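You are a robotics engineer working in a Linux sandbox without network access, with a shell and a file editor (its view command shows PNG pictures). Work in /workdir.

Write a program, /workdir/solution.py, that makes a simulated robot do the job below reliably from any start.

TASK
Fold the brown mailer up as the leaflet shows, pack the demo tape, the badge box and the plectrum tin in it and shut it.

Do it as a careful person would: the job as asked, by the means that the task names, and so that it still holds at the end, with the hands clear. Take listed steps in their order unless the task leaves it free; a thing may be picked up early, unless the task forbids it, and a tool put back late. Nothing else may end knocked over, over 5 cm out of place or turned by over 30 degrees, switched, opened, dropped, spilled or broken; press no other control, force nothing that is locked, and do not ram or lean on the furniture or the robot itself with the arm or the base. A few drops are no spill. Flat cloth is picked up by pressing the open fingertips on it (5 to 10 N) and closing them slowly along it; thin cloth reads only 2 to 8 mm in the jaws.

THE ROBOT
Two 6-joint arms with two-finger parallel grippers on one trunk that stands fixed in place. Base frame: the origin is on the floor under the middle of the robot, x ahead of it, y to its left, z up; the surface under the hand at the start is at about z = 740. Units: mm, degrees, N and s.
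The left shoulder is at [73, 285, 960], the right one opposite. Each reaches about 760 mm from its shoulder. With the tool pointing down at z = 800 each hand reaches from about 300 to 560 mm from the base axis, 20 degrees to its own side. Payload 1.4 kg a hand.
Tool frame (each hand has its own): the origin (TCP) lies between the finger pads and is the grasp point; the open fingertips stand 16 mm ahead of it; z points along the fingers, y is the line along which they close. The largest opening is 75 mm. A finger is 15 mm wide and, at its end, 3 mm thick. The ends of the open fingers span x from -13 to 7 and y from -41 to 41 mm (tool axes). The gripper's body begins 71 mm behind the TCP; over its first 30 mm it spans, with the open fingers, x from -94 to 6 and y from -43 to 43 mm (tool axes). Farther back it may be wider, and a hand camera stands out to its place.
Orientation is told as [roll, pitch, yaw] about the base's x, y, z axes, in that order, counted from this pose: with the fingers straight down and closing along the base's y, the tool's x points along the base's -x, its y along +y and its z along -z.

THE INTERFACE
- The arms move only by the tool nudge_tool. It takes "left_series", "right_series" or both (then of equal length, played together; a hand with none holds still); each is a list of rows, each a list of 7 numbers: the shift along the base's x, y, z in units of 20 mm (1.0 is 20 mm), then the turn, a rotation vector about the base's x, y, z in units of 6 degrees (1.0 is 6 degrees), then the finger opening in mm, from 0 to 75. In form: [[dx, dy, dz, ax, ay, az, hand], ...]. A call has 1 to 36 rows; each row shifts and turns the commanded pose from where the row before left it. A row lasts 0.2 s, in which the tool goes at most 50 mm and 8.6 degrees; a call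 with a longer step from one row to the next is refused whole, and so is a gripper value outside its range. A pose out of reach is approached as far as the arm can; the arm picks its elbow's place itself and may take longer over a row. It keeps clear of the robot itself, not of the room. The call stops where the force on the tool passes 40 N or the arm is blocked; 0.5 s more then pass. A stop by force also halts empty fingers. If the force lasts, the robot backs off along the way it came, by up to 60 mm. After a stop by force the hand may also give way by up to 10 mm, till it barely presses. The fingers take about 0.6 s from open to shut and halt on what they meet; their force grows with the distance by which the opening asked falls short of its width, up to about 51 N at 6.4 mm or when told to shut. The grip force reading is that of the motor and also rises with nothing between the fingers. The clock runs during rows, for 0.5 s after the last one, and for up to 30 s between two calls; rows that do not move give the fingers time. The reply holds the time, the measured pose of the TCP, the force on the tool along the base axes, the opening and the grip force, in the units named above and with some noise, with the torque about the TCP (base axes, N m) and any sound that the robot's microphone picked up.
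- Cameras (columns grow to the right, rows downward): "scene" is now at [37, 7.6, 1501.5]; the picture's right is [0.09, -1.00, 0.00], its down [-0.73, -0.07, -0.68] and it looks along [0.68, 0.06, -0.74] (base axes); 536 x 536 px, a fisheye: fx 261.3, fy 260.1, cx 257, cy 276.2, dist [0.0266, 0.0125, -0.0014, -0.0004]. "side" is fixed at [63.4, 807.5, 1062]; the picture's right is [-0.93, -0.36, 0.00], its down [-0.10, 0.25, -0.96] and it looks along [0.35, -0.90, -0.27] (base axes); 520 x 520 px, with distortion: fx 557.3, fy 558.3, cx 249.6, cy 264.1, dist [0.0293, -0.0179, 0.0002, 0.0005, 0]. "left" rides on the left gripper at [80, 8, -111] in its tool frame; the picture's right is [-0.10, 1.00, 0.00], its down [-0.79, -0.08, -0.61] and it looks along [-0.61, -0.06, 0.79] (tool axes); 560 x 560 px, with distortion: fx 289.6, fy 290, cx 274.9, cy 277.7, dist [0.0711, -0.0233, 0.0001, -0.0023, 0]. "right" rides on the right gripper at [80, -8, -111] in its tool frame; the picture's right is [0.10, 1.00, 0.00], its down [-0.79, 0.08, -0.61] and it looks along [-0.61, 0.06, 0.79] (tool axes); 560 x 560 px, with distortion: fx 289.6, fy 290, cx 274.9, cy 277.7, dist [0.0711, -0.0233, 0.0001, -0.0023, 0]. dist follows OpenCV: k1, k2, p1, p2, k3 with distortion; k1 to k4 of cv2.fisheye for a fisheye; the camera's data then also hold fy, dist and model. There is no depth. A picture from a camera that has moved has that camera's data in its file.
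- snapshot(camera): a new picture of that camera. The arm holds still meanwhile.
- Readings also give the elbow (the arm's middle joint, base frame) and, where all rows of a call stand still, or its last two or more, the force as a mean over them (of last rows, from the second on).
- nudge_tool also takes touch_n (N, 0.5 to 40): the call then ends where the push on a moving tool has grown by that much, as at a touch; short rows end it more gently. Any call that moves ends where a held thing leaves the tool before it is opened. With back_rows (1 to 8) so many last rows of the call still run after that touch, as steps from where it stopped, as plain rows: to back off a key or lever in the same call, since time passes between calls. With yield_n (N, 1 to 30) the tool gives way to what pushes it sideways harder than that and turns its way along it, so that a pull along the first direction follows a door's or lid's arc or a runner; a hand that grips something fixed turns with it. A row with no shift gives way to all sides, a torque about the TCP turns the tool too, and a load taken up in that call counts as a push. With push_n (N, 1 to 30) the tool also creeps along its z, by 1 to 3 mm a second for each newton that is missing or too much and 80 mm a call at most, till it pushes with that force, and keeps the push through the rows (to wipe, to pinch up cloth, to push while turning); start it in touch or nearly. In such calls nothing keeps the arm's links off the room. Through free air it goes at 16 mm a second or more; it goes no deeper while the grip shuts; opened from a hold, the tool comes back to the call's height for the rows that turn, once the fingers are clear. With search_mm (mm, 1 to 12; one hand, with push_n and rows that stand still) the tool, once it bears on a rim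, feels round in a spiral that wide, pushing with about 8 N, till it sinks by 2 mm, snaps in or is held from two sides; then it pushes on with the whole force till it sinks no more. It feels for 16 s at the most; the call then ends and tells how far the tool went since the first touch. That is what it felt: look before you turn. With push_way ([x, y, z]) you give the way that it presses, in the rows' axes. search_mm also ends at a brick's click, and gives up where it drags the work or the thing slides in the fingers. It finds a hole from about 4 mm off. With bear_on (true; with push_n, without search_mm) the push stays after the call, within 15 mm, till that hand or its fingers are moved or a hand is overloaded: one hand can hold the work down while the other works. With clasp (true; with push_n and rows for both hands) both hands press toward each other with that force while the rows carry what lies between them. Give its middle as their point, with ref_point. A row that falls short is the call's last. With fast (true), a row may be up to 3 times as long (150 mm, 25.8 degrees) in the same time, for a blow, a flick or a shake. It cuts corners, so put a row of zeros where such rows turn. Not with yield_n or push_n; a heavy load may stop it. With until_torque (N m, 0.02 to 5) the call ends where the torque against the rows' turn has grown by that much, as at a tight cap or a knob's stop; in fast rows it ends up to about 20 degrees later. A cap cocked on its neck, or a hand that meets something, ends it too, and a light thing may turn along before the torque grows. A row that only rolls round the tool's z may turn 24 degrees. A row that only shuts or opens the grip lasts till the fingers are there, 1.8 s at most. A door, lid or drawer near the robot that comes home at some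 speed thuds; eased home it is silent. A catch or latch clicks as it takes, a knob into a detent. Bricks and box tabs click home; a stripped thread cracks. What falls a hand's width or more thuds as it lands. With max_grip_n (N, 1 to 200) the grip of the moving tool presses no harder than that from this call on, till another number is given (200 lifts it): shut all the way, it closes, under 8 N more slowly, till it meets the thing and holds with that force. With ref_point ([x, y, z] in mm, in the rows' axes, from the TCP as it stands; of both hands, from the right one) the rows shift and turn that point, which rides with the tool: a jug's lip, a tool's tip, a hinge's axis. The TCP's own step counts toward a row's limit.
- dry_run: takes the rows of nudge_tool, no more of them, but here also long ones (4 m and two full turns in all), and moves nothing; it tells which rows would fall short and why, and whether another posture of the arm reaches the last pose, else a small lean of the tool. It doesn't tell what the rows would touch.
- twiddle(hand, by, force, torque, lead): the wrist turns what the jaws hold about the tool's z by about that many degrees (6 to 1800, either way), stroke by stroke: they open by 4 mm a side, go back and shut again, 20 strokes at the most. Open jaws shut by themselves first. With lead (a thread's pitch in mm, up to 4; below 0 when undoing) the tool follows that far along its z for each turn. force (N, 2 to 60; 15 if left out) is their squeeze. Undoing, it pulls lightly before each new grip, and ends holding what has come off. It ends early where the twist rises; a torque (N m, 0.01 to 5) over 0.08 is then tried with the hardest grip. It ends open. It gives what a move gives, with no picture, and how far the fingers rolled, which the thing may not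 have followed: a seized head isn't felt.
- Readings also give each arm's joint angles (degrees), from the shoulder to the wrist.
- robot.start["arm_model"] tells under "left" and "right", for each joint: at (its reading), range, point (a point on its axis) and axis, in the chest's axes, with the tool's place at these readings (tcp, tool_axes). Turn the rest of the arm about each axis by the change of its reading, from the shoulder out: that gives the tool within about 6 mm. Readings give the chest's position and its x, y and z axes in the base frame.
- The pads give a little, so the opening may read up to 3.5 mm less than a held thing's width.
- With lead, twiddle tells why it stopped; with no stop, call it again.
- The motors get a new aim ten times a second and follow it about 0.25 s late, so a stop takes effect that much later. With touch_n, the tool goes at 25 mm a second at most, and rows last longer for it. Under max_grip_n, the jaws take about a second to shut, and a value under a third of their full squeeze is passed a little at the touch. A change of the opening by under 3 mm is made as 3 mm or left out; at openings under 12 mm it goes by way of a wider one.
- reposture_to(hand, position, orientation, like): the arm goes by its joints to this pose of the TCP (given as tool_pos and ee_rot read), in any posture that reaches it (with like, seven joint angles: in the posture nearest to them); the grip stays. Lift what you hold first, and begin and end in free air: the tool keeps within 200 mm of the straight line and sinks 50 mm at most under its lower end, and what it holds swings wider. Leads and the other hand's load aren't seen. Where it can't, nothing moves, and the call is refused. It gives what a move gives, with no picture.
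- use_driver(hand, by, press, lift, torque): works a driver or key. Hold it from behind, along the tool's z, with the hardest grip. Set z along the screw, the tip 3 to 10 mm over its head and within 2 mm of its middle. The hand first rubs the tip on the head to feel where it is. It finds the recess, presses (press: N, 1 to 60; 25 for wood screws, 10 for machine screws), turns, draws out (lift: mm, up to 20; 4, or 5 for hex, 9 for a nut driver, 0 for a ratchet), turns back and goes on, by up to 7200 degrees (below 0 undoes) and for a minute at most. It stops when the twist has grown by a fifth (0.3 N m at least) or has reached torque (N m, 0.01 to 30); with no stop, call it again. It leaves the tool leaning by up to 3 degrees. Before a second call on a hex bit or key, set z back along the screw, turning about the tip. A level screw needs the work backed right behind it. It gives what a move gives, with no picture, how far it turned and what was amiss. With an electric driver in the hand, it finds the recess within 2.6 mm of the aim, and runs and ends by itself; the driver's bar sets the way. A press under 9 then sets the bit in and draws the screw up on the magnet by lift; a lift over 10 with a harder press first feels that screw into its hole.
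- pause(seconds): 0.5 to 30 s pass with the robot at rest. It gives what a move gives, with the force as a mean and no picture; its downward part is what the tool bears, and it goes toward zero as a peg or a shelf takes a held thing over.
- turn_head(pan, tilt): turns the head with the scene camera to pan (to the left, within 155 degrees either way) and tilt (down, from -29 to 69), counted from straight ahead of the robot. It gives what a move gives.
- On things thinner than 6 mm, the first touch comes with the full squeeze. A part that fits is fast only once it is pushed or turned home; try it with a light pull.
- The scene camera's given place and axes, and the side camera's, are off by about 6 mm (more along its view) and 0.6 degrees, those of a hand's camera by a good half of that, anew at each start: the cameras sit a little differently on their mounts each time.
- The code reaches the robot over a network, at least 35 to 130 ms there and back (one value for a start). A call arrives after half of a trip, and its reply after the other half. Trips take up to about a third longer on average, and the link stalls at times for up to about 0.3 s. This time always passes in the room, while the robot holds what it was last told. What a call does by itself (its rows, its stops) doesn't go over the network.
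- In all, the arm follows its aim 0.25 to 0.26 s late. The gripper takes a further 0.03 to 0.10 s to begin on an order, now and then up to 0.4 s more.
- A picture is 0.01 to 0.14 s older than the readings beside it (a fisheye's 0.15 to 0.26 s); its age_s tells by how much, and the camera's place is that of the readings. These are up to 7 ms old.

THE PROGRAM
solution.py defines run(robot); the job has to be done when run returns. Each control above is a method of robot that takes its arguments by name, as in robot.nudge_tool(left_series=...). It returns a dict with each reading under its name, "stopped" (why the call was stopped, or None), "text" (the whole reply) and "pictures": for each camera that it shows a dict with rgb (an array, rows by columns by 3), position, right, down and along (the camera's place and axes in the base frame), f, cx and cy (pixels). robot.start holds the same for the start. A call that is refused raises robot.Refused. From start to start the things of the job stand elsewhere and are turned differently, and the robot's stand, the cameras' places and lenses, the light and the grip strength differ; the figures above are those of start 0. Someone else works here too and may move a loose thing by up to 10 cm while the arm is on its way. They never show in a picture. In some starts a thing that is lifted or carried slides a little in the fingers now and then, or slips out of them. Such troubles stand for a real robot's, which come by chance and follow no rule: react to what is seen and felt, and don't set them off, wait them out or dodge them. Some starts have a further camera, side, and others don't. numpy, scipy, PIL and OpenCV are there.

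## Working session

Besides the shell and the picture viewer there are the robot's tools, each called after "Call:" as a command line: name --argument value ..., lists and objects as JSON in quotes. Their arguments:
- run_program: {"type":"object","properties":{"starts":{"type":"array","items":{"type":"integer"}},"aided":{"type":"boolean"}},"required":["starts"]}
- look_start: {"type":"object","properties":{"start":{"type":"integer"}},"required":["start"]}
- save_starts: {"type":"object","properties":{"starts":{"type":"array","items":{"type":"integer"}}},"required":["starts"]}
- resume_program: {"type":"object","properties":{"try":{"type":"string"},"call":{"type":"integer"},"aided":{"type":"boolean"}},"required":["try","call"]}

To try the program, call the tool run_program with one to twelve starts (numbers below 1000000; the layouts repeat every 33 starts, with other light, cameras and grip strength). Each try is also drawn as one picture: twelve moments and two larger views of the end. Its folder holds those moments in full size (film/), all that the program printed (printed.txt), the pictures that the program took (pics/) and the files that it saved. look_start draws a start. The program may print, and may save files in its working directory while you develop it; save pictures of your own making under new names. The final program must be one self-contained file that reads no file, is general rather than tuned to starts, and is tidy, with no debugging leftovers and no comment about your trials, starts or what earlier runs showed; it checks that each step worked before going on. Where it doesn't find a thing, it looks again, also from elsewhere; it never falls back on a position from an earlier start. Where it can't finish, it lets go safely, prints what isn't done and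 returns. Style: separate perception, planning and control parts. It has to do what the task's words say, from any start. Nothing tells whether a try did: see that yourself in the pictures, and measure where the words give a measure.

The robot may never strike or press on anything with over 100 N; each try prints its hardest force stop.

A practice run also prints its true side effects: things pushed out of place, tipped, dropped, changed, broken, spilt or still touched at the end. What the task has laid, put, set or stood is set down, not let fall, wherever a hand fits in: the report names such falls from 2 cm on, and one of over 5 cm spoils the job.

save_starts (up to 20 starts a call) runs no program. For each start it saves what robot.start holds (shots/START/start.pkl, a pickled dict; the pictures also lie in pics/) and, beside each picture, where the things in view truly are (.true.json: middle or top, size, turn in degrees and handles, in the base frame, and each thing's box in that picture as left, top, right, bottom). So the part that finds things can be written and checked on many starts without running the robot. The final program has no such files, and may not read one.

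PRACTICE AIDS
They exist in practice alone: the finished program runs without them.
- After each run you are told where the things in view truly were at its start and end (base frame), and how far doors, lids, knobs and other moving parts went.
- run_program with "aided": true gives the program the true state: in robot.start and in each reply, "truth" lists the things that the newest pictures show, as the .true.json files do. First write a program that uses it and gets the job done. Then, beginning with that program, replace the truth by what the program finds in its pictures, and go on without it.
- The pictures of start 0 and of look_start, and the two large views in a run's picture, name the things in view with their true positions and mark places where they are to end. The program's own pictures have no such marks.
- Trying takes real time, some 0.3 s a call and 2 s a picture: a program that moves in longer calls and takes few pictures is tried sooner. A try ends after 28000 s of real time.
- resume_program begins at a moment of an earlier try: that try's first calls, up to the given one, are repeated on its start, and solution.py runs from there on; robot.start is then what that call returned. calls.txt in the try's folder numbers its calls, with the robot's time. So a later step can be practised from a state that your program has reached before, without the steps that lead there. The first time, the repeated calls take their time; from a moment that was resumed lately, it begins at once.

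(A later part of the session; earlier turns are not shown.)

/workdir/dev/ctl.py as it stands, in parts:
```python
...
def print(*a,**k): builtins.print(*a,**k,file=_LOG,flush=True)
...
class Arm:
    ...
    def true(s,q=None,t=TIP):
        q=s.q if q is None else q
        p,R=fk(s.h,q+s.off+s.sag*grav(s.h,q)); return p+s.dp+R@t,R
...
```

View /workdir/tmp/m.png

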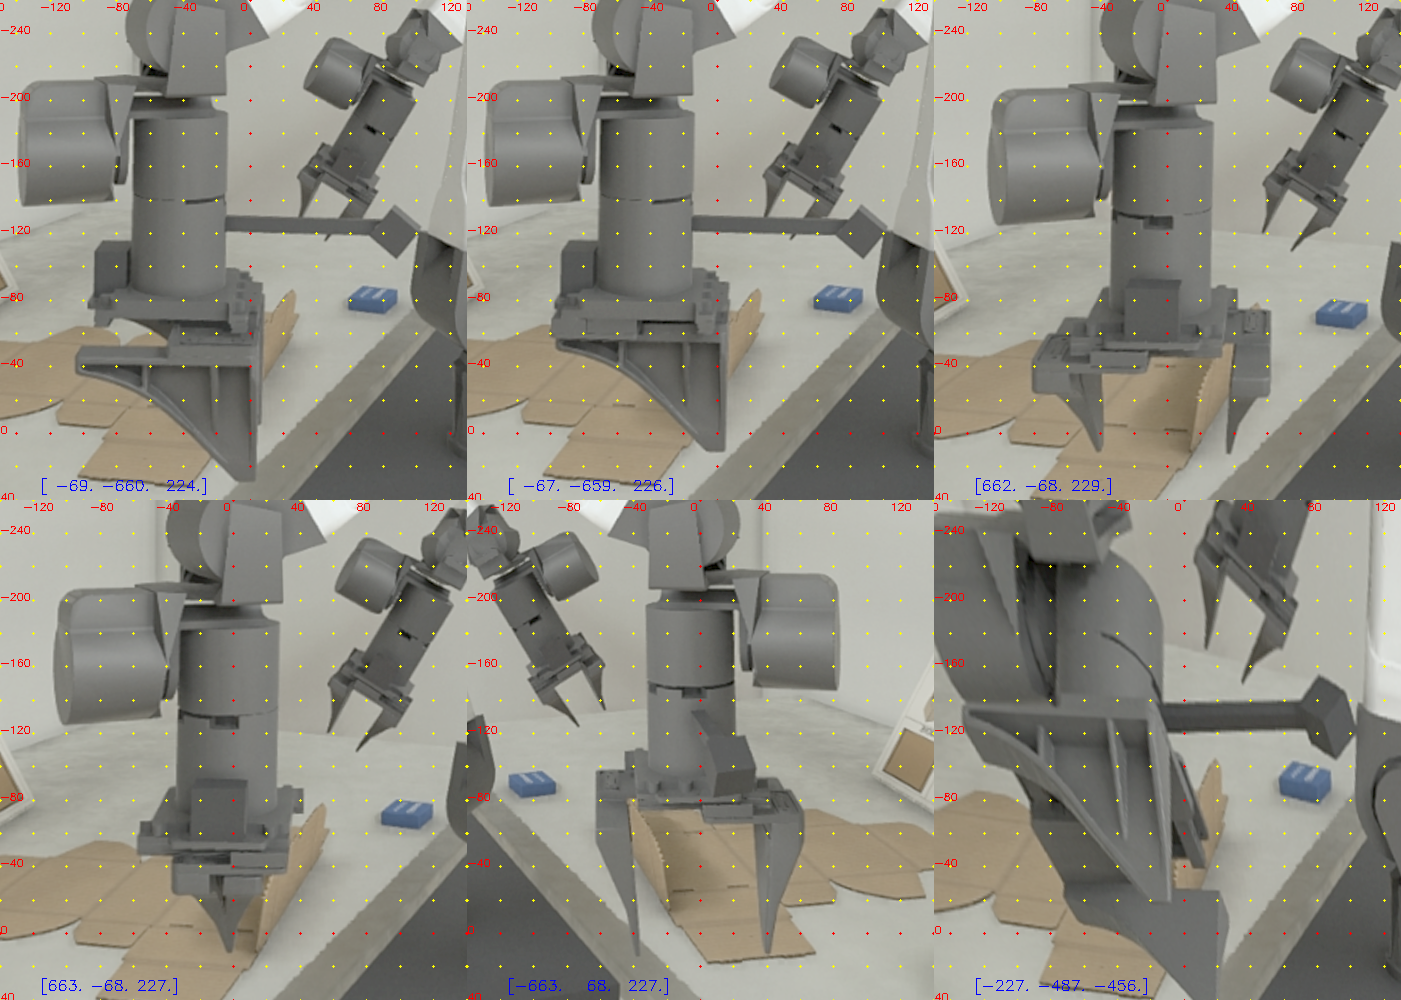

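```bash
cd /workdir; ls; ls dev tools runs | head -100; cat dev/kin_.py dev/cam.py dev/ctl.py
```

```text
dev
last.sh
mk.sh
pics
runs
shots
show.sh
solution.py
start0
tmp
tools
dev:
base.py
cam.py
ctl.py
e1.py
e2.py
e3.py
e4.py
e5.py
e6.py
e7.py
flat.py
kin.py
kin_.py

runs:
003_start0
004_start0
005_start24
006_start31
007_start31
008_start31
009_start31
010_start21
010_start31
011_start31
012_start31
013_start31
014_start31
015_start31
016_start31
017_start31
018_start31
019_start31
020_start31
021_start31
022_start31
023_start31

tools:
common.py
kin0.py
mont.py
ortho.py
summ.py
import numpy as np
from scipy.spatial.transform import Rotation as Rot
R0=np.diag([-1.,1,-1])
def Rx(a): return Rot.from_euler('x',a,degrees=True).as_matrix()
def Ry(a): return Rot.from_euler('y',a,degrees=True).as_matrix()
def Rz(a): return Rot.from_euler('z',a,degrees=True).as_matrix()
SG={'left':1,'right':-1}
LIM=np.array([[-148,173],[-88,118],[2,175],[-88,88],[2,178],[-118,118]],float)
def fk(h,q,all=False):
    s=SG[h]
    R=Rz(-s*q[0]); p=np.array([60,300*s,960.])+R@[20,0,0]; P=[p]
    R=R@Ry(q[1]); p=p+R@[0,0,264]; P.append(p)
    R=R@Ry(q[2]); p=p+R@[-60,0,245]; P.append(p)
    R=R@Ry(q[3]); p=p+R@[0,0,74]; P.append(p)
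    R=R@Rx(-s*q[4])@Ry(q[5])@Rx(90*s)
    p=p+R@[44,0,166.3]
    return (p,R,P) if all else (p,R)
def ik(h,p,R):
    s=SG[h]
    W=p-R@[44,0,166.3]
    d=W[:2]-[60,300*s]; a=np.degrees(np.arctan2(d[1],d[0])); r=np.hypot(*d)-20
    L=Rz(-a)@R; z=L[:,2]
    pitch=np.degrees(np.arctan2(z[0],z[2]))%360
    q5=np.degrees(np.arctan2(np.hypot(z[0],z[2]),-s*z[1]))
    M=(Ry(pitch)@Rx(-s*q5)).T@L@Rx(-90*s)
    q6=np.degrees(np.arctan2(M[0,2],M[0,0]))
    x=r-74*np.sin(np.radians(pitch)); y=W[2]-960-74*np.cos(np.radians(pitch))
    l1=264;l2=np.hypot(60,245); c=(x*x+y*y-l1*l1-l2*l2)/(2*l1*l2)
    if abs(c)>1: return None
    e=np.arccos(c)
    q2=np.degrees(np.arctan2(x,y)-np.arctan2(l2*np.sin(e),l1+l2*np.cos(e)))
    q3=np.degrees(e+np.arctan2(60,245))
    return np.array([-s*a,q2,q3,pitch-q2-q3,q5,q6])
def margin(h,p,R):
    q=ik(h,np.array(p,float),R)
    if q is None: return -99
    return min((q-LIM[:,0]).min(),(LIM[:,1]-q).min(), q[2]-14)
import cv2
class Cam:
    def __init__(s,pic):
        s.rgb=pic['rgb']; s.p=np.array(pic['position'],float)
        M=np.array([pic['right'],pic['down'],pic['along']],float).T
        u,_,v=np.linalg.svd(M); s.R=u@v
        s.f=np.array([pic['f'],pic.get('fy',pic['f'])]); s.c=np.array([pic['cx'],pic['cy']])
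        s.d=np.array(pic.get('dist',np.zeros(5)),float); s.fish=pic.get('model')=='fisheye'
    def project(s,P):
        X=(np.asarray(P,float)-s.p)@s.R
        z=X[...,2]
        if s.fish:
            r=np.hypot(X[...,0],X[...,1])+1e-9; t=np.arctan2(r,z); t2=t*t; k=s.d
            m=t*(1+t2*(k[0]+t2*(k[1]+t2*(k[2]+t2*k[3]))))/r
            uv=X[...,:2]*m[...,None]
        else:
            zz=np.maximum(z,1e-3); x=X[...,0]/zz; y=X[...,1]/zz; r2=x*x+y*y; k=s.d
            bad=(r2>2.6)|(z<1); r2=np.minimum(r2,2.6)
            m=1+r2*(k[0]+r2*(k[1]+r2*k[4]))
            uv=np.stack([x*m+2*k[2]*x*y+k[3]*(r2+2*x*x),y*m+k[2]*(r2+2*y*y)+2*k[3]*x*y],-1)
            uv[bad]=-9
        return uv*s.f+s.c
    def ray(s,uv):
        uv=np.asarray(uv,float).reshape(-1,1,2); K=np.array([[s.f[0],0,s.c[0]],[0,s.f[1],s.c[1]],[0,0,1]])
        n=(cv2.fisheye.undistortPoints(uv,K,s.d[:4]) if s.fish else cv2.undistortPoints(uv,K,s.d)).reshape(-1,2)
        d=np.c_[n,np.ones(len(n))]@s.R.T
        return d/np.linalg.norm(d,axis=1)[:,None]
    def onplane(s,uv,z):
        d=s.ray(uv); return s.p+d*((z-s.p[2])/d[:,2])[:,None]
    def sample(s,P,img=None):
        uv=s.project(P).astype(np.float32)
        return cv2.remap(s.rgb if img is None else img,uv[...,0],uv[...,1],cv2.INTER_CUBIC)
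import pickle,builtins,time
_LOG=open('log.txt','w')
def print(*a,**k): builtins.print(*a,**k,file=_LOG,flush=True)
np.set_printoptions(precision=1,suppress=True,linewidth=200)
def V(*a): return np.array(a,float)
def pose(r,h):
    return np.array(r[h+'_tool_pos']), Rot.from_euler('xyz',r[h+'_ee_rot'],degrees=True).as_matrix()@R0
def grav(h,q):
    p,R,P=fk(h,q,True); s=SG[h]; W=P[3]
    coms=[(P[0]+P[1])/2,(P[1]+P[2])/2,(P[2]+P[3])/2,W+R@[0,0,70]]; ms=[1.4,1.0,0.5,1.0]
    n=Rz(-s*q[0])@[0,1,0]; a5=Rz(-s*q[0])@Ry(q[1]+q[2]+q[3])@[-s,0,0]
    t=[0]
    for j in range(3): t.append(sum(np.cross(coms[k]-P[j],[0,0,-9.81*ms[k]])@n for k in range(j,4))/1000)
    t.append(np.cross(coms[3]-W,[0,0,-9.81])@a5/1000); t.append(0)
    return np.array(t)
def jac(h,q,t=(0,0,0)):
    p,R,P=fk(h,q,True); s=SG[h]; p=p+R@np.array(t,float)
    n=Rz(-s*q[0])@[0,1,0]; a5=Rz(-s*q[0])@Ry(q[1]+q[2]+q[3])@[-s,0,0]
    ax=np.array([[0,0,-s],n,n,n,a5,R@Rx(-90*s)@[0,1,0]]); at=np.array([[60,300*s,960],P[0],P[1],P[2],P[3],P[3]])
    return np.r_[np.cross(ax,p-at).T/1000,ax.T]
FRIC=V(.26,.7,.45,.35,.45,.4)
KP=V(85,85,85,11,11,11)
TIP=V(0,0,16)
CAL31={'left':(V(0.01,1.30,-1.25,1.34,1.20,-0.57),V(0,-0.07,0.21,0.13,-0.12,0)),'right':(V(0,0.88,-0.28,1.43,1.26,1.60),V(0,0.01,0.01,0.63,0.03,0))}
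class Arm:
    def __init__(s,h,r):
        s.h=h; s.off,s.sag=CAL31[h]; s.dp=np.zeros(3); s.read(r); s.cmd=pose(r,h); s.w=r[h+'_width']; s.goal=s.q.copy(); s.dir=np.zeros(6)
    def read(s,r):
        s.q=ik(s.h,*pose(r,s.h)); s.F=np.array(r[s.h+'_force']); s.M=np.array(r[s.h+'_ft_torque']); s.width=r[s.h+'_width']
    def true(s,q=None,t=TIP):
        q=s.q if q is None else q
        p,R=fk(s.h,q+s.off+s.sag*grav(s.h,q)); return p+s.dp+R@t,R
    def solve(s,p,R,t):
        q=ik(s.h,p-s.dp-R@t,R); return q-s.off-s.sag*grav(s.h,q-s.off)
    def plan(s,way,t=TIP,step=25,ang=7,ff=1):
        p0,Ra=s.true(s.goal,t); out=[]; q0=s.goal; F0=getattr(s,'push',np.zeros(3))
        for wp in way:
            p,R=wp[0],wp[1]; opt=wp[2] if len(wp)>2 else {}
            w=opt.get('w',s.w); F=opt.get('F',np.zeros(3)); rv=Rot.from_matrix(R@Ra.T).as_rotvec()
            n=opt.get('n') or int(max(np.linalg.norm(p-p0)/opt.get('step',step),np.degrees(np.linalg.norm(rv))/ang))+1
            for k in range(1,n+1):
                u=k/n; q=s.solve(p0+(p-p0)*u,Rot.from_rotvec(rv*u).as_matrix()@Ra,t)
                s.dir=np.clip(s.dir+(q-q0)/.15,-1,1); q0=q
                out.append((q+ff*FRIC*s.dir+np.degrees(jac(s.h,q,t)[:3].T@(F0+(F-F0)*u)/KP),w))
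            p0,Ra,F0,s.w=p,R,F,w
        s.goal=q0; s.push=F0
        return out
    def rows(s,qs):
        out=[]
        for q,w in qs:
            p,R=fk(s.h,q); d=p-s.cmd[0]; rv=np.degrees(Rot.from_matrix(R@s.cmd[1].T).as_rotvec())
            n=int(max(np.linalg.norm(d)/48,np.linalg.norm(rv)/8.4))+1
            out+=[[float(x) for x in (*(d/20/n),*(rv/6/n),w)]]*n; s.cmd=(p,R)
        return out
class Bot:
    def __init__(s,robot):
        s.robot=robot; s.r=robot.start; s.n=0; s.log=[]; s.T={}; s.arm={h:Arm(h,s.r) for h in SG}; s.note(s.r); s.t0=time.time(); s.states={}
        if s.r['clock']>0:
            import glob
            for f in sorted(glob.glob('/workdir/runs/*/state.pkl'))[::-1]:
                st=pickle.load(open(f,'rb')); key=(s.r['clock'],tuple(s.r['left_tool_pos']),tuple(s.r['right_tool_pos']))
                k=[k for k in st if abs(k[0]-key[0])<.3 and np.allclose(k[1:],key[1:],atol=.6)]
                if k:
                    d=pickle.loads(st[k[0]]); s.n=d['n']; s.T=d['T']
                    for h in SG: s.arm[h].__dict__.update(d[h])
                    print('resumed',f,s.n); break
    def keep(s):
        s.states[(s.r['clock'],tuple(s.r['left_tool_pos']),tuple(s.r['right_tool_pos']))]=pickle.dumps(dict(n=s.n,T=s.T,**{h:s.arm[h].__dict__ for h in SG}))
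        pickle.dump(s.states,open('state.pkl','wb'))
    def note(s,r):
        for t in r.get('truth',[]): s.T[t['name'].replace('brown mailer ','')]=t
    def go(s,h,way,t=TIP,step=25,ang=7,hold=0,ff=1,**kw):
        a=s.arm[h]; return s.send({h:a.rows(a.plan(way,t,step,ang,ff))},hold,t,**kw)
    def send(s,rows,hold=0,t=TIP,verbose=True,**kw):
        n=max(map(len,rows.values()))+hold
        for h in rows: rows[h]+=[[0]*6+[s.arm[h].w]]*(n-len(rows[h]))
        for i in range(0,n,36):
            s.r=s.robot.nudge_tool(**{h+'_series':rows[h][i:i+36] for h in rows},**kw); s.n+=1
            if s.r['stopped'] or 'out of reach' in s.r['text']: break
        s.note(s.r)
        for h,a in s.arm.items(): a.read(s.r)
        bad=[l[-100:] for l in s.r['text'].split('\n') if 'reach' in l or 'sound' in l or 'heard' in l]
        for h in rows:
            a=s.arm[h]; s.log.append((h,ik(h,*a.cmd),a.goal,a.q,a.F,a.M,s.r['stopped']))
            if verbose: print(s.n,h[0],s.local(a.true(t=t)[0]),'F',a.F,'e',a.true(t=t)[0]-a.true(a.goal,t)[0],tr(s.r),(s.r['stopped'] or '')[:30],bad or '')
        if s.r['stopped'] or 'out of reach' in s.r['text']:
            for h in rows: a=s.arm[h]; a.cmd=pose(s.r,h); a.goal=a.q.copy(); a.push=np.zeros(3); a.dir*=0
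        s.keep()
        return s.r
    def frame(s):
        m=s.T['brown mailer']; return Rz(m['yaw']),V(*m['centre'][:2],740.)
    def local(s,p): B,o=s.frame(); return (p-o)@B
    def W(s,*p): B,o=s.frame(); return o+B@V(*p)
    def snap(s,cam):
        r=s.robot.snapshot(camera=cam); s.n+=1; s.note(r); print('  ',s.n,cam,tr(r)); return r
    def rest(s,*ts):
        for t in ts: s.r=s.robot.pause(seconds=t); s.n+=1; s.note(s.r); print('   rest',t,tr(s.r),[s.r[h+'_force'] for h in SG])
    def save(s,name='log.pkl'):
        pickle.dump(s.log,open(name,'wb')); print('real',time.time()-s.t0,'sim',s.r['clock'])
def tr(r):
    return ' '.join([''.join(w[0] for w in t['name'][13:].split())+'=%.0f'%t['now'] for t in r.get('truth',[]) if abs(t.get('now',0))>0.5]+[str((t['centre'],t['yaw'],t['tilt'])).replace('.0','').replace(' ','') for t in r.get('truth',[]) if t['name']=='brown mailer'])
def aim(h,p,tilt=0,roll=0):
    a=np.degrees(np.arctan2(p[1]-300*SG[h],p[0]-60))
    return (np.array(p,float),Rz(a)@Ry(-tilt)@R0@Rz(roll))
```

```bash
cd /workdir; cat dev/e5.py; cat dev/flat.py; cat mk.sh show.sh last.sh; cat tools/common.py; ls start0 start0/pics
```

```text
def run(robot):
    b=Bot(robot); W=b.W; B,o=b.frame(); yaw=b.T['brown mailer']['yaw']
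    for a in b.arm.values(): a.dp=V(5,0,0)
    RL=Rz(-80)@Ry(-50)@R0
    b.go('left',[(W(-45,-5,60),RL,dict(w=0)),(W(-45,-5,12),RL)])
    b.go('left',[(W(-45,-5,1),RL,dict(step=4)),(W(-45,-5,1),RL,dict(F=V(0,0,-20),n=3))],hold=2)
    tip=V(0,-37.5,16)
    def RR(t):
        return Rz(yaw+180)@Rx(t*sg)@R0
    sg=1
    if (RR(12)@tip)[0]>0: tip[1]*=-1
    if (RR(12)@[0,0,1])[0]<0: sg=-1
    X=60; R=b.arm['right']; fw=lambda: b.T['front wall']['now']
    def go(way,**k): b.go('right',way,tip,**k); print('      fw',fw())
    z0=-1.6
    def arc(a,r,f=0,t=12,fp=0,**k): a=np.radians(a); d=V(0,-np.cos(a),np.sin(a)); return (W(*(V(X,-56.5,z0)+r*d)),RR(t),dict(F=b.frame()[0]@(-f*d+fp*V(0,np.sin(a),np.cos(a))),**k))
    go([(W(X,-140,40),RR(12),dict(w=75))])
    for k in range(5):
        f,tilt=3,10
        under=fw()>.7
        go([(W(X,-142,8),RR(tilt),dict(step=12)),(W(X,-139,-2),RR(tilt),dict(step=4))],hold=1)
        go([arc(-.5,80,0,tilt),arc(-.5,73,0,tilt),arc(-.5,73,f,tilt,n=2)],step=5,hold=1)
        go([arc(7,73,f,tilt,n=1)])
        if not under:
            go([arc(7,73,1,tilt,n=2),arc(7,76,0,tilt,n=3)]); continue
        for a,t in ((5,32),(5,52),(10,52),(15,52),(20,52),(30,52),(40,52)):
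            go([arc(a,72,5,t,min(a/3,3))])
            if fw()<2.5: break
        if fw()>15: break
    if fw()>15:
      go([arc(45,58,0,50,3)]); b.snap('right')
      last=45
      for top in (45,60,90,120,150):
        for a in range(last+15,top+1,15): go([arc(a,58,0,50-max(0,a-60)*.6,3)],hold=1)
        for a in range(top-15,0,-15):
            a0=fw(); go([arc(a,58,0,50-max(0,a-60)*.6)],hold=1); last=a
            if a0-fw()<4: break
        b.rest(3)
    b.snap('right')
    b.save()
from scipy.optimize import least_squares
HALF=[(0,-119.7),(6.7,-122.6),(9.5,-129.5),(86.3,-129.5),(87.5,-128),(114.3,-125.8),(139.5,-112),(139.5,-64.3),(135.8,-60.3),(88,-60.3),(88,-58),(164,-58),(164.5,-54.2),(242.5,-51),(242.5,-41),(244.5,-38.5),(244.5,-21),(242.5,-19),(242.5,19),(244.5,21),(244.5,38.5),(242.5,41),(242.5,51),(164.5,54.2),(164,58),(88,58),(88,60.3),(135.8,60.3),(139.5,64.3),(139.5,112),(114.3,126),(87.5,128.5),(86,130.5),(79,131),(79,133.8),(90,135.5),(100,139),(111,146),(122.5,155.8),(133.8,168.8),(142.6,180.5),(142.6,212),(81.3,232.5),(80.5,240),(75.2,240.5),(75,282.5),(70,297),(60,303),(52,304.2),(0,304.2)]
POLY=np.array(HALF+[(-x,y) for x,y in HALF[::-1]][1:-1],float)
def _samples():
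    pts=[];nrm=[]
    for a,b in zip(POLY,np.roll(POLY,-1,0)):
        L=np.linalg.norm(b-a)
        if L<9: continue
        for t in np.arange(3,L-2,4):
            p=a+(b-a)*t/L
            if 85<abs(p[0])<142 and 54<abs(p[1])<61: continue
            if abs(p[0])<100 and 125<p[1]<140: continue
            pts.append(p); d=(b-a)/L; nrm.append([d[1],-d[0]])
    return np.array(pts),np.array(nrm)
PTS,NRM=_samples()
def fitcam(c,B,o,keep=None,ranges=(25,20,12,6,3,3)):
    pts,nrm=(PTS,NRM) if keep is None else (PTS[keep(PTS)],NRM[keep(PTS)])
    im=cv2.GaussianBlur(c.rgb.astype(np.float32),(0,0),0.6)
    br=(im[...,0]-im[...,2])/(im.sum(-1)+60); lum=im.mean(-1)
    dark=0.5*np.percentile(lum,80)
    p0,Rr=c.p.copy(),c.R.copy()
    x=np.zeros(6)
    def setp(x): c.p=p0+x[:3]; c.R=Rot.from_rotvec(x[3:]/57.3).as_matrix()@Rr
    W=lambda q,z=0: np.concatenate([q,np.zeros(q.shape[:-1]+(1,))+z],-1)@B.T+o
    for rng in ranges:
        uv0=c.project(W(pts)); n=c.project(W(pts+nrm[:,::-1]*[1,-1]))-uv0; n=n[:,::-1]*[1,-1]; n/=np.linalg.norm(n,axis=1)[:,None]+1e-9
        n*=np.sign((n*(c.project(W(pts+nrm))-uv0)).sum(1))[:,None]
        t=np.arange(-rng-4,rng+4.1,0.5)
        uv=(uv0[:,None]+n[:,None]*t[None,:,None]).astype(np.float32)
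        v=cv2.remap(br,uv[...,0],uv[...,1],1); l=cv2.remap(lum,uv[...,0],uv[...,1],1)
        g=v[:,:-4]-v[:,4:]; g=np.where((l[:,:-4]>dark)&(np.roll(l,-12,1)[:,:-4]>dark),g,0); k=g.argmax(1); i=np.arange(len(k))
        ok=(g.max(1)>0.015)&(uv.min((1,2))>2)&(uv.max((1,2))<558)
        kk=np.clip(k,1,g.shape[1]-2); a,b_,d=g[i,kk-1],g[i,kk],g[i,kk+1]; sub=np.clip((a-d)/(2*(a-2*b_+d)-1e-9),-.5,.5)
        e=(uv[i,k+2]+n*sub[:,None]*.5)[ok]
        def res(x):
            setp(x)
            return np.r_[((c.project(W(pts[ok]))-e)*n[ok]).sum(1),x[:3]/10,x[3:]/5]
        r=least_squares(res,x,loss='cauchy',f_scale=max(rng/8,.5)); x=r.x; setp(x)
    g=abs(r.fun[:-6])<1.2; c.obs=(pts[ok][g],n[ok][g],e[g])
    return x,int((abs(r.fun[:-6])<1).sum()),int(ok.sum())
def truepose(b,h,B,o,keep=None):
    r=b.snap(h); c=Cam(r['pictures'][h]); p0,R0_=c.p.copy(),c.R.copy()
    x,n,m=fitcam(c,B,o+[0,0,2.7],keep)
    p,R=b.pose(h); D=c.R@R0_.T
    return c.p+D@(p-p0),D@R,n,m
cd /workdir; cat dev/kin_.py dev/cam.py dev/ctl.py "$@" > solution.py
cd /workdir; R=$(sh last.sh); cut -c1-260 $R/log.txt | tail -${3:-80}; python3 tools/mont.py tmp/m.png ${1:-4} ${2:-0.75} $(ls $R/pics/*png | grep -v 000_ | tail -${4:-16})
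ls -d /workdir/runs/* | sort | tail -${1:-1} | head -1
import pickle,json,sys,glob
exec(open('/workdir/dev/kin_.py').read()); exec(open('/workdir/dev/cam.py').read())
np.set_printoptions(precision=2,suppress=True,linewidth=200)
def loadpic(f):
    d=json.load(open(f[:-4]+'.json')); d['rgb']=cv2.imread(f)[:,:,::-1].copy(); return d
def truth(s):
    T={}
    for c in ['scene','left','right','side']:
        try:
            for t in json.load(open(f'/workdir/shots/{s}/pics/000_{c}.true.json'))['things']: T[t['name']]=t
        except FileNotFoundError: pass
    return T
def save(f,im): cv2.imwrite(f,np.ascontiguousarray(im[:,:,::-1]) if im.ndim==3 else im)
start0:
pics

start0/pics:
000_left.json
000_left.png
000_right.json
000_right.png
000_scene.json
000_scene.png
000_side.json
000_side.png
```

View /workdir/start0/pics/000_scene.png

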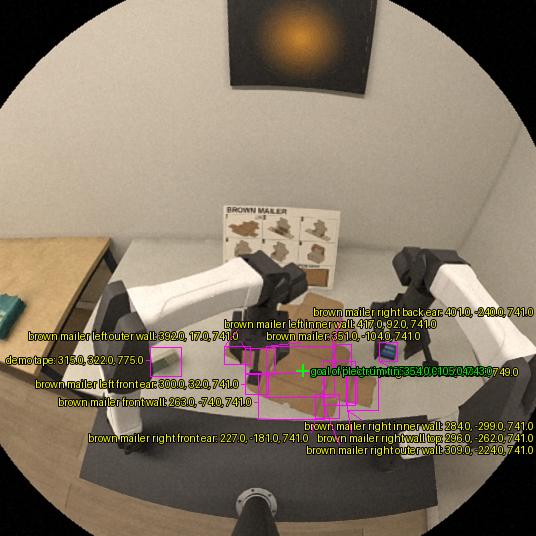

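```bash
cd /workdir; ls tmp pics runs/023_start31 runs/023_start31/film; python3 -c "
import json
d=json.load(open('shots/31/pics/000_scene.true.json'))
for t in d['things']: print(t)
"; cat dev/e7.py
```

```text
pics:

runs/023_start31:
calls.txt
film
film.png
log.pkl
log.txt
pics
printed.txt
rec.pkl
solution.py
state.pkl

runs/023_start31/film:
00_68s.png
01_74s.png
02_81s.png
03_81s.png
04_91s.png
05_124s.png
06_132s.png
07_139s.png
08_146s.png
09_146s.png
10_157s.png
11_157s.png

tmp:
a.py
g.py
log.txt
m.png
m2.png
m3.png
{'name': 'brown mailer', 'centre': [425.0, -23.0, 741.0], 'size': [181.0, 113.0, 3.0], 'yaw': -86.0, 'tilt': 0, 'foot_top_z': [740.0, 743.0], 'box': [175, 221, 236, 275]}
{'name': 'demo tape', 'centre': [535.0, 317.0, 775.0], 'size': [110.0, 17.0, 70.0], 'yaw': -55.0, 'tilt': 0, 'foot_top_z': [740.0, 810.0], 'box': [83, 239, 113, 275]}
{'name': 'brown mailer inside', 'top': [429.0, -23.0, 743.0], 'size': [137.0, 86.0], 'yaw': -86.0}
{'name': 'badge box', 'centre': [358.0, -341.0, 749.0], 'size': [58.0, 50.0, 18.0], 'yaw': 90.0, 'tilt': 0, 'foot_top_z': [740.0, 758.0], 'box': [289, 214, 312, 235]}
{'name': 'plectrum tin', 'centre': [563.0, -209.0, 748.0], 'size': [62.0, 42.0, 17.0], 'yaw': 96.0, 'tilt': 0, 'foot_top_z': [740.0, 757.0], 'box': [228, 186, 249, 202]}
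{'name': 'brown mailer left front ear', 'centre': [326.0, 82.0, 741.0], 'handles': [[328.0, 102.0, 741.0]], 'moves': 'turns', 'axis': [1.0, 0.07, 0.0], 'pivot': [325.0, 57.0, 741.0], 'now': -0.0, 'shut_open': [90.0, 0.0], 'box': [171, 275, 194, 297]}
{'name': 'brown mailer left outer wall', 'centre': [416.0, 104.0, 741.0], 'moves': 'turns', 'axis': [1.0, 0.07, 0.0], 'pivot': [419.0, 67.0, 741.0], 'now': -0.0, 'shut_open': [90.0, 0.0], 'box': [151, 247, 184, 286]}
{'name': 'brown mailer left wall top', 'centre': [413.0, 144.0, 741.0], 'moves': 'turns', 'axis': [1.0, 0.07, 0.0], 'pivot': [413.0, 140.0, 741.0], 'now': 0.0, 'shut_open': [90.0, 0.0], 'box': [150, 258, 163, 286]}
{'name': 'brown mailer front wall', 'centre': [333.0, -30.0, 741.0], 'moves': 'turns', 'axis': [-0.07, 1.0, 0.0], 'pivot': [369.0, -27.0, 741.0], 'now': -0.0, 'shut_open': [90.0, 0.0], 'box': [185, 248, 246, 294]}
{'name': 'brown mailer left inner wall', 'centre': [410.0, 183.0, 741.0], 'handles': [[408.0, 211.0, 741.0]], 'moves': 'turns', 'axis': [1.0, 0.07, 0.0], 'pivot': [413.0, 147.0, 741.0], 'now': 0.0, 'shut_open': [90.0, 0.0], 'box': [132, 258, 161, 295]}
{'name': 'brown mailer right front ear', 'centre': [342.0, -142.0, 741.0], 'handles': [[348.0, -161.0, 741.0]], 'moves': 'turns', 'axis': [-1.0, -0.07, 0.0], 'pivot': [338.0, -117.0, 741.0], 'now': -0.0, 'shut_open': [90.0, 0.0], 'box': [236, 242, 258, 265]}
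{'name': 'brown mailer right inner wall', 'centre': [441.0, -229.0, 741.0], 'handles': [[443.0, -258.0, 741.0]], 'moves': 'turns', 'axis': [-1.0, -0.07, 0.0], 'pivot': [438.0, -193.0, 741.0], 'now': 0.0, 'shut_open': [90.0, 0.0], 'box': [241, 206, 276, 235]}
{'name': 'brown mailer right wall top', 'centre': [438.0, -190.0, 741.0], 'moves': 'turns', 'axis': [-1.0, -0.07, 0.0], 'pivot': [437.0, -187.0, 741.0], 'now': 0.0, 'shut_open': [90.0, 0.0], 'box': [240, 213, 257, 237]}
{'name': 'brown mailer right outer wall', 'centre': [435.0, -150.0, 741.0], 'moves': 'turns', 'axis': [-1.0, -0.07, 0.0], 'pivot': [432.0, -114.0, 741.0], 'now': -0.0, 'shut_open': [90.0, 0.0], 'box': [220, 211, 257, 248]}
{'name': 'brown mailer left back ear', 'centre': [508.0, 96.0, 741.0], 'handles': [[503.0, 115.0, 741.0]], 'moves': 'turns', 'axis': [1.0, 0.07, 0.0], 'pivot': [512.0, 71.0, 741.0], 'now': 0.0, 'shut_open': [90.0, 0.0], 'box': [153, 231, 170, 253]}
{'name': 'brown mailer back wall', 'centre': [518.0, -16.0, 741.0], 'moves': 'turns', 'axis': [0.07, -1.0, 0.0], 'pivot': [482.0, -19.0, 741.0], 'now': -0.0, 'shut_open': [90.0, 0.0], 'box': [172, 207, 219, 244]}
def run(robot):
    b=Bot(robot); W=b.W; B,o=b.frame(); yaw=b.T['brown mailer']['yaw']
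    for a in b.arm.values(): a.dp=V(5,0,0)
    RL=Rz(-80)@Ry(-50)@R0
    tip=V(0,-37.5,16)
    def RR(t):
        return Rz(yaw+180)@Rx(t*sg)@R0
    sg=1
    if (RR(12)@tip)[0]>0: tip[1]*=-1
    if (RR(12)@[0,0,1])[0]<0: sg=-1
    X=60; R=b.arm['right']; fw=lambda: b.T['front wall']['now']
    def go(way,**k): b.go('right',way,tip,**k); print('      fw',fw())
    z0=-1.6
    def arc(a,r,f=0,t=12,fp=0,**k): a=np.radians(a); d=V(0,-np.cos(a),np.sin(a)); return (W(*(V(X,-56.5,z0)+r*d)),RR(t),dict(F=b.frame()[0]@(-f*d+fp*V(0,np.sin(a),np.cos(a))),**k))
    tip[1]*=35/75; X=50; z0=0
    for top,t in ((134,5),(134,28)):
        go([arc(a,58,0,50,3.5) for a in range(int(fw()),top,10)]+[arc(top,58,0,50,3.5)],hold=1); m=fw(); b.rest(t)
        go([arc(a,60,0,50,0) for a in range(top,top-80,-10)])
        print('RESULT',m,t,fw())
    b.rest(5)
    go([arc(40,90,0,50,0),(W(150,-100,120),RR(30))])
    b.go('left',[(W(-25,42,1),RL),(W(-25,42,80),RL),aim('left',[300,350,930])])
    rec=[]
    for w,R in ((75,Rz(21)@R0),(0,Rz(21)@R0),(75,Rz(111)@R0),(0,Rz(111)@R0),(75,Rz(-69)@R0),(75,Rz(21)@Rx(70)@R0)):
        p=V(215,440,940)
        if margin('left',p,R)<3: print('skip',margin('left',p,R)); continue
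        b.go('left',[(p,R,dict(w=w))],V(-30,0,-40),hold=3,step=45,ang=8.2)
        rec.append((b.arm['left'].true(t=V(0,0,0)),w,b.snap('side')['pictures']['side']))
    pickle.dump(rec,open('rec.pkl','wb'))
    b.save()
```

```bash
cd /workdir; ls runs/00[3-7]*/pics | head -80; cat runs/021_start31/log.txt | cut -c1-200 | head -60
```

```text
runs/003_start0/pics:
000_left.json
000_left.png
000_right.json
000_right.png
000_scene.json
000_scene.png
000_side.json
000_side.png
003_left.json
003_left.png
005_left.json
005_left.png
008_left.json
008_left.png
010_scene.json
010_scene.png
011_side.json
011_side.png

runs/004_start0/pics:
000_left.json
000_left.png
000_right.json
000_right.png
000_scene.json
000_scene.png
000_side.json
000_side.png
002_right.json
002_right.png
004_right.json
004_right.png
007_right.json
007_right.png
010_right.json
010_right.png
013_right.json
013_right.png
015_right.json
015_right.png
017_right.json
017_right.png
026_left.json
026_left.png
028_left.json
028_left.png
030_side.json
030_side.png
033_side.json
033_side.png
034_left.json
034_left.png
036_side.json
036_side.png
038_side.json
038_side.png

runs/005_start24/pics:
000_left.json
000_left.png
000_right.json
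000_right.png
000_scene.json
000_scene.png
000_side.json
000_side.png
003_right.json
003_right.png
011_right.json
011_right.png
016_right.json
016_right.png
019_right.json
019_right.png
021_right.json
021_right.png
023_right.json
023_right.png
026_right.json
1 l [-46.4  -4.   11.8] F [ 0.4 -0.8 -0.5] e [ 0.9  1.4 -0.3] ([425,-23,741],-86,0)  
2 l [-46.8  -5.7  -0.6] F [-0.3  0.4 20.5] e [-0.8  1.8 -1.6] ([425,-23,741],-86,0)  
3 r [  61.7 -140.3   39.4] F [-0.2  0.   0.8] e [-0.1 -1.7 -0.6] ([425,-23,741],-86,0)  
      fw 0.0
4 r [  62.9 -143.2   -1.8] F [-2.3 -0.4  3.8] e [-4.  -3.1  0.2] ([425,-23,741],-86,0)  
      fw 0.0
5 r [  60.4 -129.4   -0.9] F [-3.2 -2.   1. ] e [ 1.1 -0.3  1.4] ([426,-23,741],-86,0)  
      fw 0.1
6 r [  58.4 -122.8    6.8] F [-0.8  0.7 -1. ] e [ 6.   2.  -0.5] fw=1 ([426,-23,741],-86,0)  
      fw 1.1
7 r [  58.4 -130.2    8.1] F [ 2.1  1.9 -1.4] e [1.7 1.7 0.5] fw=1 ([426,-23,741],-86,0)  
      fw 1.1
8 r [  61.8 -140.2   -1.7] F [-1.7 -1.   2.9] e [-1.  -1.9  0.3] fw=1 ([426,-23,741],-86,0)  
      fw 1.1
9 r [  61.3 -129.3   -1.7] F [-2.7 -1.7  1.3] e [ 0.3 -1.3  0.6] fw=1 ([426,-23,741],-86,0)  
      fw 0.9
10 r [  61.2 -128.7    3.1] F [-1.8 -0.9 -2. ] e [ 0.3 -1.1 -4.2] fw=4 ([426,-23,741],-86,0)  
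      fw 4.0
11 r [  60.8 -129.1    5.8] F [-4.1 -0.2 -0.3] e [ 1.5 -3.   1.2] fw=5 ([427,-23,741],-85,0)  
      fw 4.9
12 r [  62.2 -128.2    5.2] F [-3.5 -0.5  1.1] e [ 1.3 -2.1  0.5] fw=6 ([428,-23,741],-85,0)  
      fw 5.6
13 r [  62.  -123.9   13.1] F [-3.4 -0.4 -4.1] e [ 3.7 -1.6  2.2] fw=13 ([428,-23,741],-85,0)  
      fw 12.6
14 r [  61.7 -122.2   19. ] F [-2.7 -0.2 -4.3] e [ 4.  -1.3  1.9] fw=18 ([428,-23,741],-85,0)  
      fw 17.5
15 r [  61.7 -119.9   24.9] F [-2.1 -0.7 -4.9] e [ 4.4 -1.3  1.9] fw=23 ([428,-23,741],-85,0)  
      fw 22.6
16 r [  61.8 -115.8   33.5] F [-1.1 -0.4 -4.8] e [ 3.2 -1.5 -0.9] fw=30 ([428,-23,741],-85,0)  
      fw 30.2
17 r [  61.8 -110.3   41.6] F [-0.1 -1.3 -4.5] e [ 1.5 -1.7 -3.1] fw=38 ([428,-23,741],-85,0)  
      fw 38.0
18 r [  60.2 -106.2   37.9] F [-1.9 -3.  -3.1] e [-3.1 -4.4 -1.5] fw=39 ([431,-23,741],-83,0)  
      fw 38.8
   19 right fw=39 ([431,-23,741],-83,0)
20 r [  60.7 -113.3   23.4] F [-1.2  0.1 -0.3] e [-6.4 -1.4 -4. ] fw=28 ([431,-23,741],-83,0)  
      fw 27.5
21 r [  61.  -117.2    9.9] F [ 0.7 -0.1 -0.3] e [-4.5 -1.5 -3.5] fw=17 ([431,-23,741],-83,0)  
      fw 17.1
   rest 3 fw=17 ([431,-23,741],-83,0) [[0.0, -0.9, 19.8], [-0.9, 0.8, 1.1]]
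23 r [  62.  -108.    27.4] F [-1.6 -0.5 -2.6] e [-1.  -2.1 -0. ] fw=31 ([431,-23,741],-83,0)  
      fw 31.0
24 r [  62.2 -100.3   37. ] F [-3.  -1.3 -2.9] e [-2.5 -2.5 -2.4] fw=41 ([431,-23,741],-83,0)  
      fw 40.8
25 r [ 62.7 -95.5  42. ] F [-2.7 -0.2 -4. ] e [-6.3 -5.4 -6.7] fw=48 ([433,-23,741],-82,0)  
      fw 47.8
26 r [  60.8 -104.8   32.3] F [-0.9  0.1 -0.4] e [-7.1 -1.8 -7.1] fw=38 ([433,-23,741],-82,0)  
      fw 37.9
27 r [  61.6 -111.3   21.2] F [ 0.8 -0.1  0.6] e [-4.3 -2.2 -6.2] fw=28 ([433,-23,741],-82,0)  
      fw 28.2
28 r [  62.6 -113.5   11.2] F [0.3 0.  0.7] e [-0.6 -2.6 -2.2] fw=21 ([433,-23,741],-82,0)  
      fw 20.8
   rest 3 fw=21 ([433,-23,741],-82,0) [[-0.5, 0.0, 19.8], [0.3, -0.7, 0.5]]
30 r [  62.7 -103.1   29.4] F [-0.6 -2.2 -3.1] e [ 4.  -2.1  2. ] fw=35 ([433,-23,741],-82,0)  
      fw 35.1
31 r [ 63.  -97.6  37.3] F [-1.9 -0.3 -2.7] e [ 0.4 -3.  -2.1] fw=43 ([433,-23,741],-82,0)  
      fw 43.2
32 r [ 64.1 -92.7  41.3] F [-2.5  0.1 -4.2] e [-5.6 -5.  -7.3] fw=49 ([434,-23,741],-82,0)  
      fw 49.2
33 r [ 63.6 -85.9  44.7] F [-3.3 -2.5 -3.7] e [-8.1 -8.1 -9.7] fw=59 ([437,-23,741],-80,0)  
```

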